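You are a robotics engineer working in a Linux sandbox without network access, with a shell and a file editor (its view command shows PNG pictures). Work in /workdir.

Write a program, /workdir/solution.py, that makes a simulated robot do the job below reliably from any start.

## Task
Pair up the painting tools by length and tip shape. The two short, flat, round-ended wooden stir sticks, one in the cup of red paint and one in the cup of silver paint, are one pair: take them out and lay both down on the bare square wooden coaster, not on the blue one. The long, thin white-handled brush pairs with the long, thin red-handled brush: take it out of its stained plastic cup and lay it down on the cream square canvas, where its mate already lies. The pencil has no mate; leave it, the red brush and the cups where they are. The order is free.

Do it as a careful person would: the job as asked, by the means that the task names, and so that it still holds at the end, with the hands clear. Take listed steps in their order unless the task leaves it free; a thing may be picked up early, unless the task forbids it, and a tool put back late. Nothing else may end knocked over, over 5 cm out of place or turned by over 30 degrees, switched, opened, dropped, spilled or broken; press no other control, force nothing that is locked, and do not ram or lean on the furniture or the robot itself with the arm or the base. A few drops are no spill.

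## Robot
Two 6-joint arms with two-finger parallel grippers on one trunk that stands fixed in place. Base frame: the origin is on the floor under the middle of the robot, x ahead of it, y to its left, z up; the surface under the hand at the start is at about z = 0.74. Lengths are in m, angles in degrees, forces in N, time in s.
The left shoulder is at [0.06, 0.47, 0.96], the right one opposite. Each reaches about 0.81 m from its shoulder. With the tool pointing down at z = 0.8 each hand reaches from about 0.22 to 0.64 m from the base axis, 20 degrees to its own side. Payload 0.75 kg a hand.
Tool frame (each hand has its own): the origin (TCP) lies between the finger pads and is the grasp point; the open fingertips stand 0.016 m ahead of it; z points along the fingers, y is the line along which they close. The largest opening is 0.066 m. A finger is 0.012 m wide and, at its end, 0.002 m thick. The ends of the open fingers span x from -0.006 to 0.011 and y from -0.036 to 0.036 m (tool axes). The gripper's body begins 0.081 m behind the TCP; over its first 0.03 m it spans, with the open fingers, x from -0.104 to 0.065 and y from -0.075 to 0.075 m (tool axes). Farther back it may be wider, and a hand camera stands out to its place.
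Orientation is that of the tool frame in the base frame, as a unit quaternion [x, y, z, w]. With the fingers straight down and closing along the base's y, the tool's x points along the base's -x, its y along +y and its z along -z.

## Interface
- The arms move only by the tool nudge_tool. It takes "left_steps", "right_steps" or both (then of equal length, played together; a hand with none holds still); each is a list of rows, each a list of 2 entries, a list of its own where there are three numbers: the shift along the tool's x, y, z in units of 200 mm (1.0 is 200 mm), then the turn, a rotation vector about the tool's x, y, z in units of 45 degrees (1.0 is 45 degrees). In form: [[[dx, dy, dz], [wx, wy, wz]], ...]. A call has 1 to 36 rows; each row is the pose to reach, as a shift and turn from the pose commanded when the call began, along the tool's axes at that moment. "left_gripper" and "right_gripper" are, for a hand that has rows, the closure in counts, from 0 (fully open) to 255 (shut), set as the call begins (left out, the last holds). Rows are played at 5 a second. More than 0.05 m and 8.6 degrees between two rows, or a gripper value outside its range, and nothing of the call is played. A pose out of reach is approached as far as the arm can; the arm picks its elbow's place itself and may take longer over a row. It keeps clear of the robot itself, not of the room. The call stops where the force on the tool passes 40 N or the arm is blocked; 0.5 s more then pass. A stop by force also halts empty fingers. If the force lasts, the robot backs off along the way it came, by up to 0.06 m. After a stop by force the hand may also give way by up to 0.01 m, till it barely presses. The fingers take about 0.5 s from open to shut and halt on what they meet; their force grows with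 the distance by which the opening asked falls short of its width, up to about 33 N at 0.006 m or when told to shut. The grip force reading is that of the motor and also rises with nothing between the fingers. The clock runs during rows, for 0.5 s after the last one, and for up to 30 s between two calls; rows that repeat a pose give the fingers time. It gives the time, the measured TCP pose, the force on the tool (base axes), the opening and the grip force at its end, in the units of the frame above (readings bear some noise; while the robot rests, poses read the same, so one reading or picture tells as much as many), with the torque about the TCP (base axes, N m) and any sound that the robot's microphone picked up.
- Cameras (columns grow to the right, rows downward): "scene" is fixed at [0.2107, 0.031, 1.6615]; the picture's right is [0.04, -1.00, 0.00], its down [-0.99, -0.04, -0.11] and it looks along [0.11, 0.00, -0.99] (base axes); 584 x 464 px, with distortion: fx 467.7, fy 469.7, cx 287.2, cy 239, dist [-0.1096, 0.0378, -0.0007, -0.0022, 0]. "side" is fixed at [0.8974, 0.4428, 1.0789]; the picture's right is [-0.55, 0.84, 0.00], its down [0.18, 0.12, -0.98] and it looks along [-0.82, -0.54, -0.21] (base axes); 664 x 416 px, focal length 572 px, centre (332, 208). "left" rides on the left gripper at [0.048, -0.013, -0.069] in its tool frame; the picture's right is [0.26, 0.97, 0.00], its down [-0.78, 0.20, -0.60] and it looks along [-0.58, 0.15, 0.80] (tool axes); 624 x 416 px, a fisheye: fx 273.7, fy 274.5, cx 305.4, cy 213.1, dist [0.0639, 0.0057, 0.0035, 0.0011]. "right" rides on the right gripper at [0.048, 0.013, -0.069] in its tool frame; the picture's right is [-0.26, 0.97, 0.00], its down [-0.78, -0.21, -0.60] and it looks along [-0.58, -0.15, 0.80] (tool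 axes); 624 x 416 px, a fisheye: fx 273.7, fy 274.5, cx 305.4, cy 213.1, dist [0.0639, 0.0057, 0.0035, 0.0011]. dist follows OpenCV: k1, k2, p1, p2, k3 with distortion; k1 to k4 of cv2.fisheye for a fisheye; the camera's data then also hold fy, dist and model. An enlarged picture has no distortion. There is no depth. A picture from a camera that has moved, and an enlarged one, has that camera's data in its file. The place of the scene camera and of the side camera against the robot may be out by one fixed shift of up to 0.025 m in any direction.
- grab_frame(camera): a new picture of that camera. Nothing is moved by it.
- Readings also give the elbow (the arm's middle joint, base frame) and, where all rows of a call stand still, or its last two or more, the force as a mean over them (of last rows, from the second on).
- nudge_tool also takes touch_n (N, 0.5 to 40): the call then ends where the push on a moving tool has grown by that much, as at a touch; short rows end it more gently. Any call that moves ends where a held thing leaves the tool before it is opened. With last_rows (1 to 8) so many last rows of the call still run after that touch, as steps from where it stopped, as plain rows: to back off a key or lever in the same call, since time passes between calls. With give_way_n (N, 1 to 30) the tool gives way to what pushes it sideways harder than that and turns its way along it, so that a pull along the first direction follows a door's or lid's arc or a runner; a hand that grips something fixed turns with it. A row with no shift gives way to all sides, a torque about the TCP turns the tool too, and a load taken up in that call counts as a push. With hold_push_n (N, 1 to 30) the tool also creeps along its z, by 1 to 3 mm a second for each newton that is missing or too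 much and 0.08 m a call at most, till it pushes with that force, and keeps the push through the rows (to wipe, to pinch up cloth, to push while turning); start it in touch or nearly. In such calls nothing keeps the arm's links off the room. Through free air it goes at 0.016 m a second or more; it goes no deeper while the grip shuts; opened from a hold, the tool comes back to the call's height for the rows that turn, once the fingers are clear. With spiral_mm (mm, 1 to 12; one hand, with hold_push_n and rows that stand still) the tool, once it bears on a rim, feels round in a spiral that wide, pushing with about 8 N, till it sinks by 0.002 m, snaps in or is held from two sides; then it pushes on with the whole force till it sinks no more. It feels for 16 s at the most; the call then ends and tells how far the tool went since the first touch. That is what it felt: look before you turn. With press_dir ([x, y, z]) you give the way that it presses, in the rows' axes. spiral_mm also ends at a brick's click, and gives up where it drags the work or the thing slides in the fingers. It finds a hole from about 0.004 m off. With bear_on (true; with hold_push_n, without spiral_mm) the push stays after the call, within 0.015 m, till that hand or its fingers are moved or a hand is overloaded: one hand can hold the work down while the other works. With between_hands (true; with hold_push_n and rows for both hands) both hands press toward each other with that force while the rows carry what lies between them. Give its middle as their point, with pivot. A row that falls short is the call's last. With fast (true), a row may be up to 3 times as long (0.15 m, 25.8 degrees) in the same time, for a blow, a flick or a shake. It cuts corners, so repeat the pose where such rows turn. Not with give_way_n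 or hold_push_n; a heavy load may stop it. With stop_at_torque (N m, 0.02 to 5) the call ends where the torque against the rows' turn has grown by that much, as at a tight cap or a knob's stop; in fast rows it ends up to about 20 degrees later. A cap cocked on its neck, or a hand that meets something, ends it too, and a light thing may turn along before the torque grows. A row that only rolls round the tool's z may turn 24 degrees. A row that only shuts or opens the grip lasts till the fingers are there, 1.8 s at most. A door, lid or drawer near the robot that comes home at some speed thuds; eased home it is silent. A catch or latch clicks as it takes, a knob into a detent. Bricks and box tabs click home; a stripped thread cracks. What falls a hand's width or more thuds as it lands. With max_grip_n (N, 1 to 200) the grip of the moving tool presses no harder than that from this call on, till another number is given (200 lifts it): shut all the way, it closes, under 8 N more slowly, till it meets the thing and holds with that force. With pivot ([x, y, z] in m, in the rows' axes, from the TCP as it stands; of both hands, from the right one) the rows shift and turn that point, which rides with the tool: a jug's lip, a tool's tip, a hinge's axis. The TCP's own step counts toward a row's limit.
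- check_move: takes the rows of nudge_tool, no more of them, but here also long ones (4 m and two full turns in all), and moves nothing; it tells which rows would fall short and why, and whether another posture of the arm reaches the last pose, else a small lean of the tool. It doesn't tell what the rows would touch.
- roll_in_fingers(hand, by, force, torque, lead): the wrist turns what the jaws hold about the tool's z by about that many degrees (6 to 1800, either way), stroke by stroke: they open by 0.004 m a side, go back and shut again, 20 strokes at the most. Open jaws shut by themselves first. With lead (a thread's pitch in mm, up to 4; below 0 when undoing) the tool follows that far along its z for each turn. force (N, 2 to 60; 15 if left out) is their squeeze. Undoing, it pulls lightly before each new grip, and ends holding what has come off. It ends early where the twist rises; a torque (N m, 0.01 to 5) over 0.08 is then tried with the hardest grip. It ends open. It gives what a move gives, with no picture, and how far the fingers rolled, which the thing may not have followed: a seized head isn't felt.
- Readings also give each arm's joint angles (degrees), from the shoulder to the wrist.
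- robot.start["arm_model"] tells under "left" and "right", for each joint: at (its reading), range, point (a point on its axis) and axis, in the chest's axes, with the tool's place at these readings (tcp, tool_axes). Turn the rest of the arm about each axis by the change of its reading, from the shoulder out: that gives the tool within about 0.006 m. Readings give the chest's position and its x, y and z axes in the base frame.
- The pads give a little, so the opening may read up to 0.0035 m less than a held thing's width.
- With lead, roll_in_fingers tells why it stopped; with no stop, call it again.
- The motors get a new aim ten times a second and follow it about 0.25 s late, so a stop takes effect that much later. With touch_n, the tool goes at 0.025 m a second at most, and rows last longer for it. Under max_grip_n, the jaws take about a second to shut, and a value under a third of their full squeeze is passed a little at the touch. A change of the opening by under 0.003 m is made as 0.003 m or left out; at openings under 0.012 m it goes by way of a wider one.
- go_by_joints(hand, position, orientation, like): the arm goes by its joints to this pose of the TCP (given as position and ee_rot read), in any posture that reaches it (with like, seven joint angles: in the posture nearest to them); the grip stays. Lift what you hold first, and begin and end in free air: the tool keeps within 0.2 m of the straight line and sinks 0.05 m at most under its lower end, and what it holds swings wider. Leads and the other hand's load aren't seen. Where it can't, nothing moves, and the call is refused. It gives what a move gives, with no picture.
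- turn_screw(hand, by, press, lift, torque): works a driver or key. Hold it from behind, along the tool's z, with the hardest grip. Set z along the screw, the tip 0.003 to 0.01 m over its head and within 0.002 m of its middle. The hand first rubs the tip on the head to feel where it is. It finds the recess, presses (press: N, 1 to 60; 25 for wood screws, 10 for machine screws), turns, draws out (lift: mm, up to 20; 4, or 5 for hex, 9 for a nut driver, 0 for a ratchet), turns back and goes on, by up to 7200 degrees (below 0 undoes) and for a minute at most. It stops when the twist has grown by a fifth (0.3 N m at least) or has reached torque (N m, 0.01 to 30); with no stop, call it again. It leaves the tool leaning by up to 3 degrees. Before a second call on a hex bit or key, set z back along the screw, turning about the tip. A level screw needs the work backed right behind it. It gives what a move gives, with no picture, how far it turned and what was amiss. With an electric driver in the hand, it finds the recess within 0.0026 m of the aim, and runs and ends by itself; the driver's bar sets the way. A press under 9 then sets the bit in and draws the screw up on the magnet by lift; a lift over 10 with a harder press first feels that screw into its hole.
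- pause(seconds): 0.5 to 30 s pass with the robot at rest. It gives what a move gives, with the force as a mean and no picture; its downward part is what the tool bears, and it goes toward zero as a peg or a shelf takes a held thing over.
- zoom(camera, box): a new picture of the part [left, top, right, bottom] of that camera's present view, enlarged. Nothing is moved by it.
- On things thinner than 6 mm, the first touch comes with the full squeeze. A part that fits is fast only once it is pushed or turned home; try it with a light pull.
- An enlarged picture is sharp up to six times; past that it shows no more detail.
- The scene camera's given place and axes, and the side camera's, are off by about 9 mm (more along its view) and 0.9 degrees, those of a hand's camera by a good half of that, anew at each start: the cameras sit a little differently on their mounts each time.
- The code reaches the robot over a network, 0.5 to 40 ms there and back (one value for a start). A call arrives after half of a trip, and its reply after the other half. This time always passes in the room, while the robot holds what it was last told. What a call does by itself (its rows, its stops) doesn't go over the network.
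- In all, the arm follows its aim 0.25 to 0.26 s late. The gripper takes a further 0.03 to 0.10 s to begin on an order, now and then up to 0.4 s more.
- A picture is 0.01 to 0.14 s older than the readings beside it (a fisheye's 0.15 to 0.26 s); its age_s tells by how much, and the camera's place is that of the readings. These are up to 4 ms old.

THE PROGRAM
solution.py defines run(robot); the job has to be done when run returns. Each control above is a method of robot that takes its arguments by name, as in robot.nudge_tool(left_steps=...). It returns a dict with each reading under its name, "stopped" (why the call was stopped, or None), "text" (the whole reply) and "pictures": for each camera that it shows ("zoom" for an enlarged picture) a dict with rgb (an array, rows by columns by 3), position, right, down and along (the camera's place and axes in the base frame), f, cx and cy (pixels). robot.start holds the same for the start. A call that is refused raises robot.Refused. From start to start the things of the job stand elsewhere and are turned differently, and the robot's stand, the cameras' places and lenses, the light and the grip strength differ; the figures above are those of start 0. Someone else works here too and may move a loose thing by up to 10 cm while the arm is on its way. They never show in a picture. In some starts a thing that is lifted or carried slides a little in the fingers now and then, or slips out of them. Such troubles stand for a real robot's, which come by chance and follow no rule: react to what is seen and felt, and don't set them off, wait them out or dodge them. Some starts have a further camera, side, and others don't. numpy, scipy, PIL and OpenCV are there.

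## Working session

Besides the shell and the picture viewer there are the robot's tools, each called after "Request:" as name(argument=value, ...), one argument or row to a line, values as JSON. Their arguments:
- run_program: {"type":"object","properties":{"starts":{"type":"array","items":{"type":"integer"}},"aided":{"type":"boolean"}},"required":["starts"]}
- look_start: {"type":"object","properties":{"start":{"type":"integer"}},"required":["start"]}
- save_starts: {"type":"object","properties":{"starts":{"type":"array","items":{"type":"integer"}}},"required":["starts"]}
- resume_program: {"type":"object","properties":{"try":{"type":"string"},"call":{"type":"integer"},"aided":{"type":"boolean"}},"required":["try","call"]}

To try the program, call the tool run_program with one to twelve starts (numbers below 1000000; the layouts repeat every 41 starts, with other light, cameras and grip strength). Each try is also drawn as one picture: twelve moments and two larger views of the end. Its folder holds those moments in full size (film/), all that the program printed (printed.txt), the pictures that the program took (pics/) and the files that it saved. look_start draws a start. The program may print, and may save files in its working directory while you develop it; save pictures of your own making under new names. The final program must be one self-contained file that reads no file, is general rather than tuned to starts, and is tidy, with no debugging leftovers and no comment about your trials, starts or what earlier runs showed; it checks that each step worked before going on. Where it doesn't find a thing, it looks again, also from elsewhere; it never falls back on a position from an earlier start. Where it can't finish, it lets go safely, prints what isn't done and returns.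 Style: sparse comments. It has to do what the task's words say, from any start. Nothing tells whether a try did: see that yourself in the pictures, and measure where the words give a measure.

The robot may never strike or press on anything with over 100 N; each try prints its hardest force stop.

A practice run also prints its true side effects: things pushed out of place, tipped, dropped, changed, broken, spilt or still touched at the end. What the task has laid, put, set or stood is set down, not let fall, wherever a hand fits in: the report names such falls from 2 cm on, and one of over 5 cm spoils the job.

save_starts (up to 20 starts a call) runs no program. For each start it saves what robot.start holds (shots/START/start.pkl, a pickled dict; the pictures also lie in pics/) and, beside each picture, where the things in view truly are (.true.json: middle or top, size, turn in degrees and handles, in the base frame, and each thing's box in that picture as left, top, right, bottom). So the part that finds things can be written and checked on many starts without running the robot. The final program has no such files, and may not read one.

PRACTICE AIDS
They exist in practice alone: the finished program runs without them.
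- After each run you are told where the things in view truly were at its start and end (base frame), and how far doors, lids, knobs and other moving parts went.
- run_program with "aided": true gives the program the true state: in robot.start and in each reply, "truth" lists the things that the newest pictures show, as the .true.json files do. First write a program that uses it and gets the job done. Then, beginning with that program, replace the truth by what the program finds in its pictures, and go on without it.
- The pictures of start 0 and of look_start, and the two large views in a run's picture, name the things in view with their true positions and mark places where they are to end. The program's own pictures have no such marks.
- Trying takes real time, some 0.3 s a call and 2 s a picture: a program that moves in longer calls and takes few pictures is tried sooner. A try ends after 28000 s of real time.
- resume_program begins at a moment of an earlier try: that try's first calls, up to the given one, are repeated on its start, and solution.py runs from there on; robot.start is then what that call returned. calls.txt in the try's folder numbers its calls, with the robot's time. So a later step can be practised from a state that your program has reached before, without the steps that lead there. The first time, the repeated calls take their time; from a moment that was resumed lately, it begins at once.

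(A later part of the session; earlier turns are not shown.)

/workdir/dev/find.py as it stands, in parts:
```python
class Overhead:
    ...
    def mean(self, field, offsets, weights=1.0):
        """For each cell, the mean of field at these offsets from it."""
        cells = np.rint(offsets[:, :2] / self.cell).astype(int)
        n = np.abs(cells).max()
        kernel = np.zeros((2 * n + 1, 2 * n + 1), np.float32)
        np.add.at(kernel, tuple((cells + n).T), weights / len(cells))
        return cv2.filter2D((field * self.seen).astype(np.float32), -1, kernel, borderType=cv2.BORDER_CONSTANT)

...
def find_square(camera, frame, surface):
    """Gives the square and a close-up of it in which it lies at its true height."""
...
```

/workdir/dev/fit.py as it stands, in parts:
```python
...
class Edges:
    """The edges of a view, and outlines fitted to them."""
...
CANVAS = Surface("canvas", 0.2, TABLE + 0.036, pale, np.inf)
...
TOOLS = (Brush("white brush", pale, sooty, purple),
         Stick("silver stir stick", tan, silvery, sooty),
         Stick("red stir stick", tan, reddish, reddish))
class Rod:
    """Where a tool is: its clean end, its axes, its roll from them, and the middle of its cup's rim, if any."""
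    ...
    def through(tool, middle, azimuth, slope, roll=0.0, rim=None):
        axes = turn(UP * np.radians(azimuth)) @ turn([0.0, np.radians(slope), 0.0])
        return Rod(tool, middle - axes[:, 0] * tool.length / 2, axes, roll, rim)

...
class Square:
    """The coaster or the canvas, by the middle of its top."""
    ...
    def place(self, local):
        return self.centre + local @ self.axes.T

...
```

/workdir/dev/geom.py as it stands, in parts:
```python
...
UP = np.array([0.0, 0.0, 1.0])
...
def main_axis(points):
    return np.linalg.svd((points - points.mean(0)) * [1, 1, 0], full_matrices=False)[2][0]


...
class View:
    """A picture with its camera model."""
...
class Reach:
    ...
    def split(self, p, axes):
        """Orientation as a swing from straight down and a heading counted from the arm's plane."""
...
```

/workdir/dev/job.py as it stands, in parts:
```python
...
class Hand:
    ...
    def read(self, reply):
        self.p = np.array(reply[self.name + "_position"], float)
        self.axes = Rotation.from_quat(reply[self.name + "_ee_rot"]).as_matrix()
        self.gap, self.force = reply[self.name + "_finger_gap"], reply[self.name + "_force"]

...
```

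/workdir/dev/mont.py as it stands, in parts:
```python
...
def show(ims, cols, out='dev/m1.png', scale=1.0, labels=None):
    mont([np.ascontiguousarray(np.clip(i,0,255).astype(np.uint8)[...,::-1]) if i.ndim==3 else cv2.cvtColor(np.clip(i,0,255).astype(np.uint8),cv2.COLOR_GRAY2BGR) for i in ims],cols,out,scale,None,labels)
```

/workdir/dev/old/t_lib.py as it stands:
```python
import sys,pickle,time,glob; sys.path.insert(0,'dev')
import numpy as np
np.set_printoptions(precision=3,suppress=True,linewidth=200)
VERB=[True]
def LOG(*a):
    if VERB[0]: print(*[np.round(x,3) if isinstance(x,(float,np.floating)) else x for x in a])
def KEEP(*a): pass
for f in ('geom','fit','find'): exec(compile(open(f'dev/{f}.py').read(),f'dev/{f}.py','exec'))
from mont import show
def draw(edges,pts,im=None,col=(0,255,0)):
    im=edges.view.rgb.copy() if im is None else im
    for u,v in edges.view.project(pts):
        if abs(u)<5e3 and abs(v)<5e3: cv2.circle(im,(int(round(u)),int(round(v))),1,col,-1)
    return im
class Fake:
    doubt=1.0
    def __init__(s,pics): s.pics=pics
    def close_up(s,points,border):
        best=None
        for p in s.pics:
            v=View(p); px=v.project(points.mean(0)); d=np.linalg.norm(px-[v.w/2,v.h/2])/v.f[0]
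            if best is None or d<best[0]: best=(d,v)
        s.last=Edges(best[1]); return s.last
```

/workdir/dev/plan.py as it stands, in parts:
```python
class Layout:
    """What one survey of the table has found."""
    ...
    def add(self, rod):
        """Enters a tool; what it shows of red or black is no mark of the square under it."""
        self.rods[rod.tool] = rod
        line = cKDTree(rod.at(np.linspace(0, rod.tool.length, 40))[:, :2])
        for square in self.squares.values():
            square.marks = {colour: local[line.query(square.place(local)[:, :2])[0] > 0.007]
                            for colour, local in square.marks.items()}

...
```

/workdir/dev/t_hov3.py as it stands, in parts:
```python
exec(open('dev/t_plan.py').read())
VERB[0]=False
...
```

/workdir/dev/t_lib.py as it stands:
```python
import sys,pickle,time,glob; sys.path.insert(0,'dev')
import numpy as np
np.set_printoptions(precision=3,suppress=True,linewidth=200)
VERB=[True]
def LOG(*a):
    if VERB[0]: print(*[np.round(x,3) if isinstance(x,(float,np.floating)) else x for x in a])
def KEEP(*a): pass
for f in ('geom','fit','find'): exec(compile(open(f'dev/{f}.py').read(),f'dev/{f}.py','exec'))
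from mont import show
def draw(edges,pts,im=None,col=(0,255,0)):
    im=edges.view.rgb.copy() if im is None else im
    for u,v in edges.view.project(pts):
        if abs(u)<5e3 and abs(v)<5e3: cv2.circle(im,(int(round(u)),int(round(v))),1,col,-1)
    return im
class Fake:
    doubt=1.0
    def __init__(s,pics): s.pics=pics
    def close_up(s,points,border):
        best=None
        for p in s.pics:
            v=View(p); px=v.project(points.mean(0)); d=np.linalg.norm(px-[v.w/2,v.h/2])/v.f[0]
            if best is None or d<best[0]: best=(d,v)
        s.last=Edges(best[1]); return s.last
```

View /workdir/dev/m1.png

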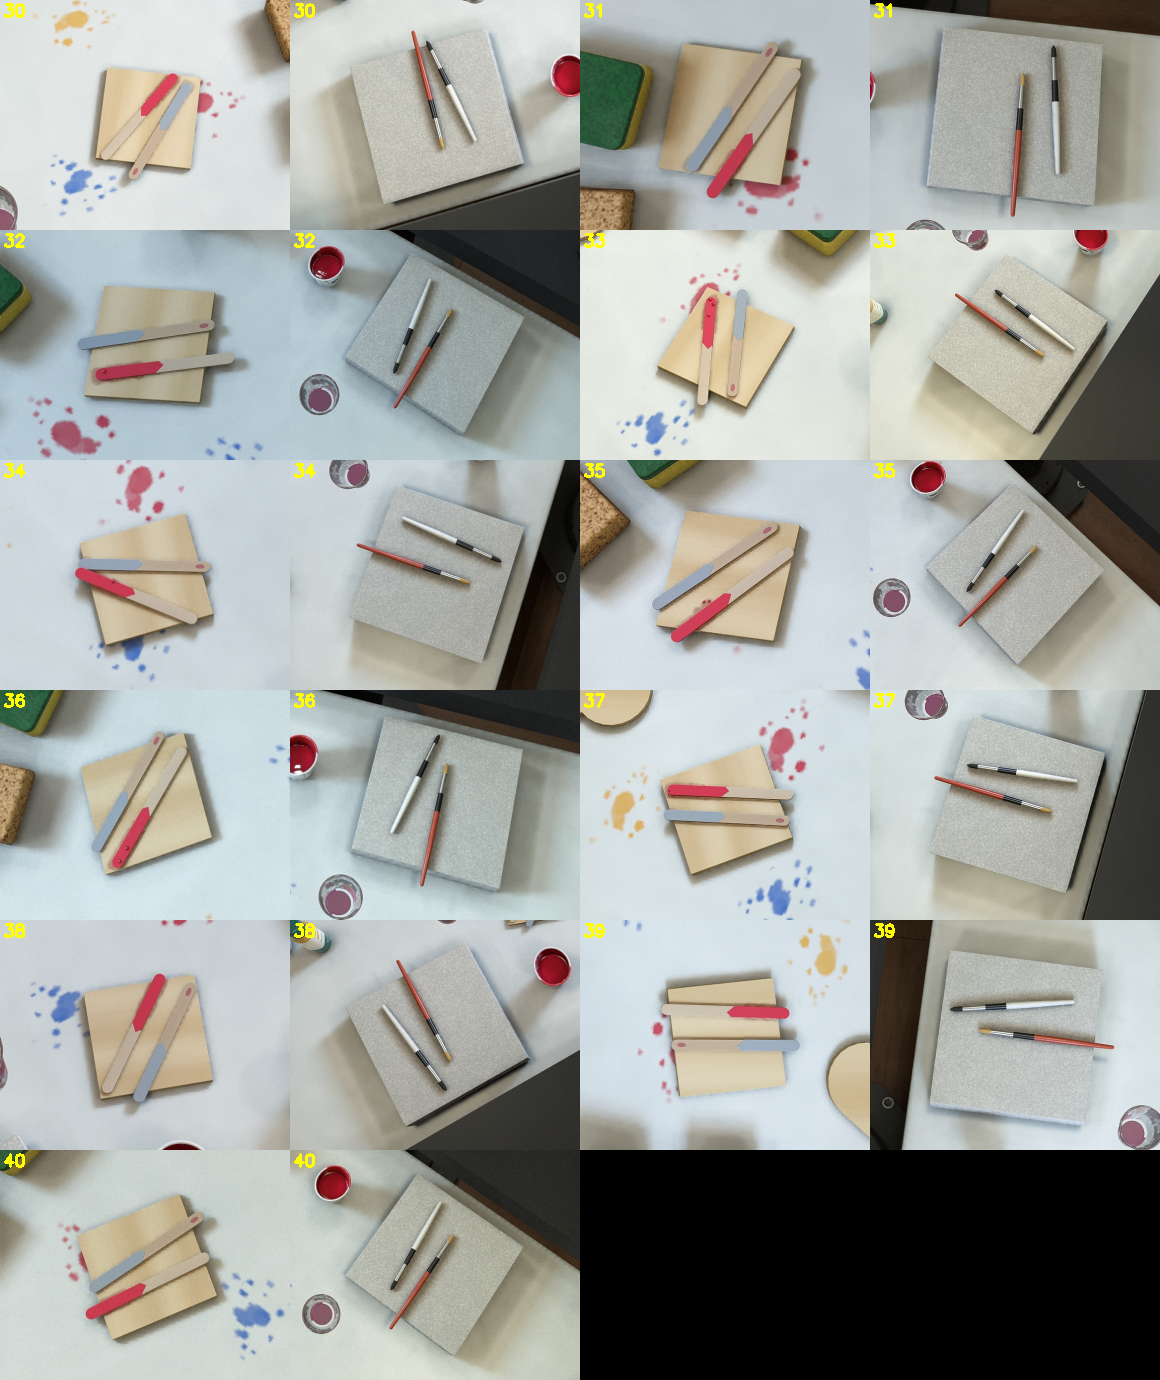

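```bash
cd /workdir && cat > dev/t_gold5.py <<'E'
exec(open('dev/t_plan.py').read())
import json,os
from PIL import Image
VERB[0]=False
def load(f):
    j=json.load(open(f[:-4]+'.json')); j['rgb']=np.array(Image.open(f).convert('RGB')); return j
seen=set(); rows=[]; ims=[]; lab=[]
for d in sorted(glob.glob('runs/0[2-5]*_start*'),reverse=True):
    s=d.split('start')[-1]
    f=sorted(glob.glob(d+'/pics/*.png'))
    i=[k for k,x in enumerate(f) if x.endswith('scene.png') and not x.endswith('000_scene.png')]
    if s in seen or not i: continue
    zs=[]
    for x in f[i[0]+1:i[0]+9]:
        if not x.endswith('zoom.png'): break
        zs.append(load(x))
    if not zs: continue
    try: sq,e=find_square(Fake(zs),Edges(View(load(f[i[0]]))),CANVAS)
    except Exception as x: print(d,repr(x)); continue
    if sq is None: continue
    seen.add(s); m=sq.marks
    if len(m[reddish])<3: print(d,'no red'); continue
    ax=main_axis(m[reddish]); off=np.abs((m[golden]-m[reddish].mean(0))@np.cross(UP,ax))
    rows.append((len(m[golden]),(off>0.012).sum()))
    if rows[-1][0]<12 or rows[-1][0]>40 or rows[-1][1]:
        print(d,[len(v) for v in m.values()],rows[-1]); ims.append(draw(e,sq.place(m[golden]))); lab.append(d[5:])
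R=np.array(rows); print(len(R),R.min(0),np.median(R,0),R.max(0))
if ims: show(ims[:12],4,scale=0.55,labels=lab)
L=Layout(); L.squares[CANVAS]=Square(CANVAS,sq.centre,sq.axes,{golden:np.zeros((0,3))}); L.add(Rod.through(TOOLS[0],sq.centre,0,0)); print(L.squares[CANVAS].load().shape)
E
time python3 dev/t_gold5.py
```

```text
108 [18  0] [23.  0.] [38  0]
(0, 3)
real	1m58.267s
user	1m54.908s
sys	0m2.254s
```

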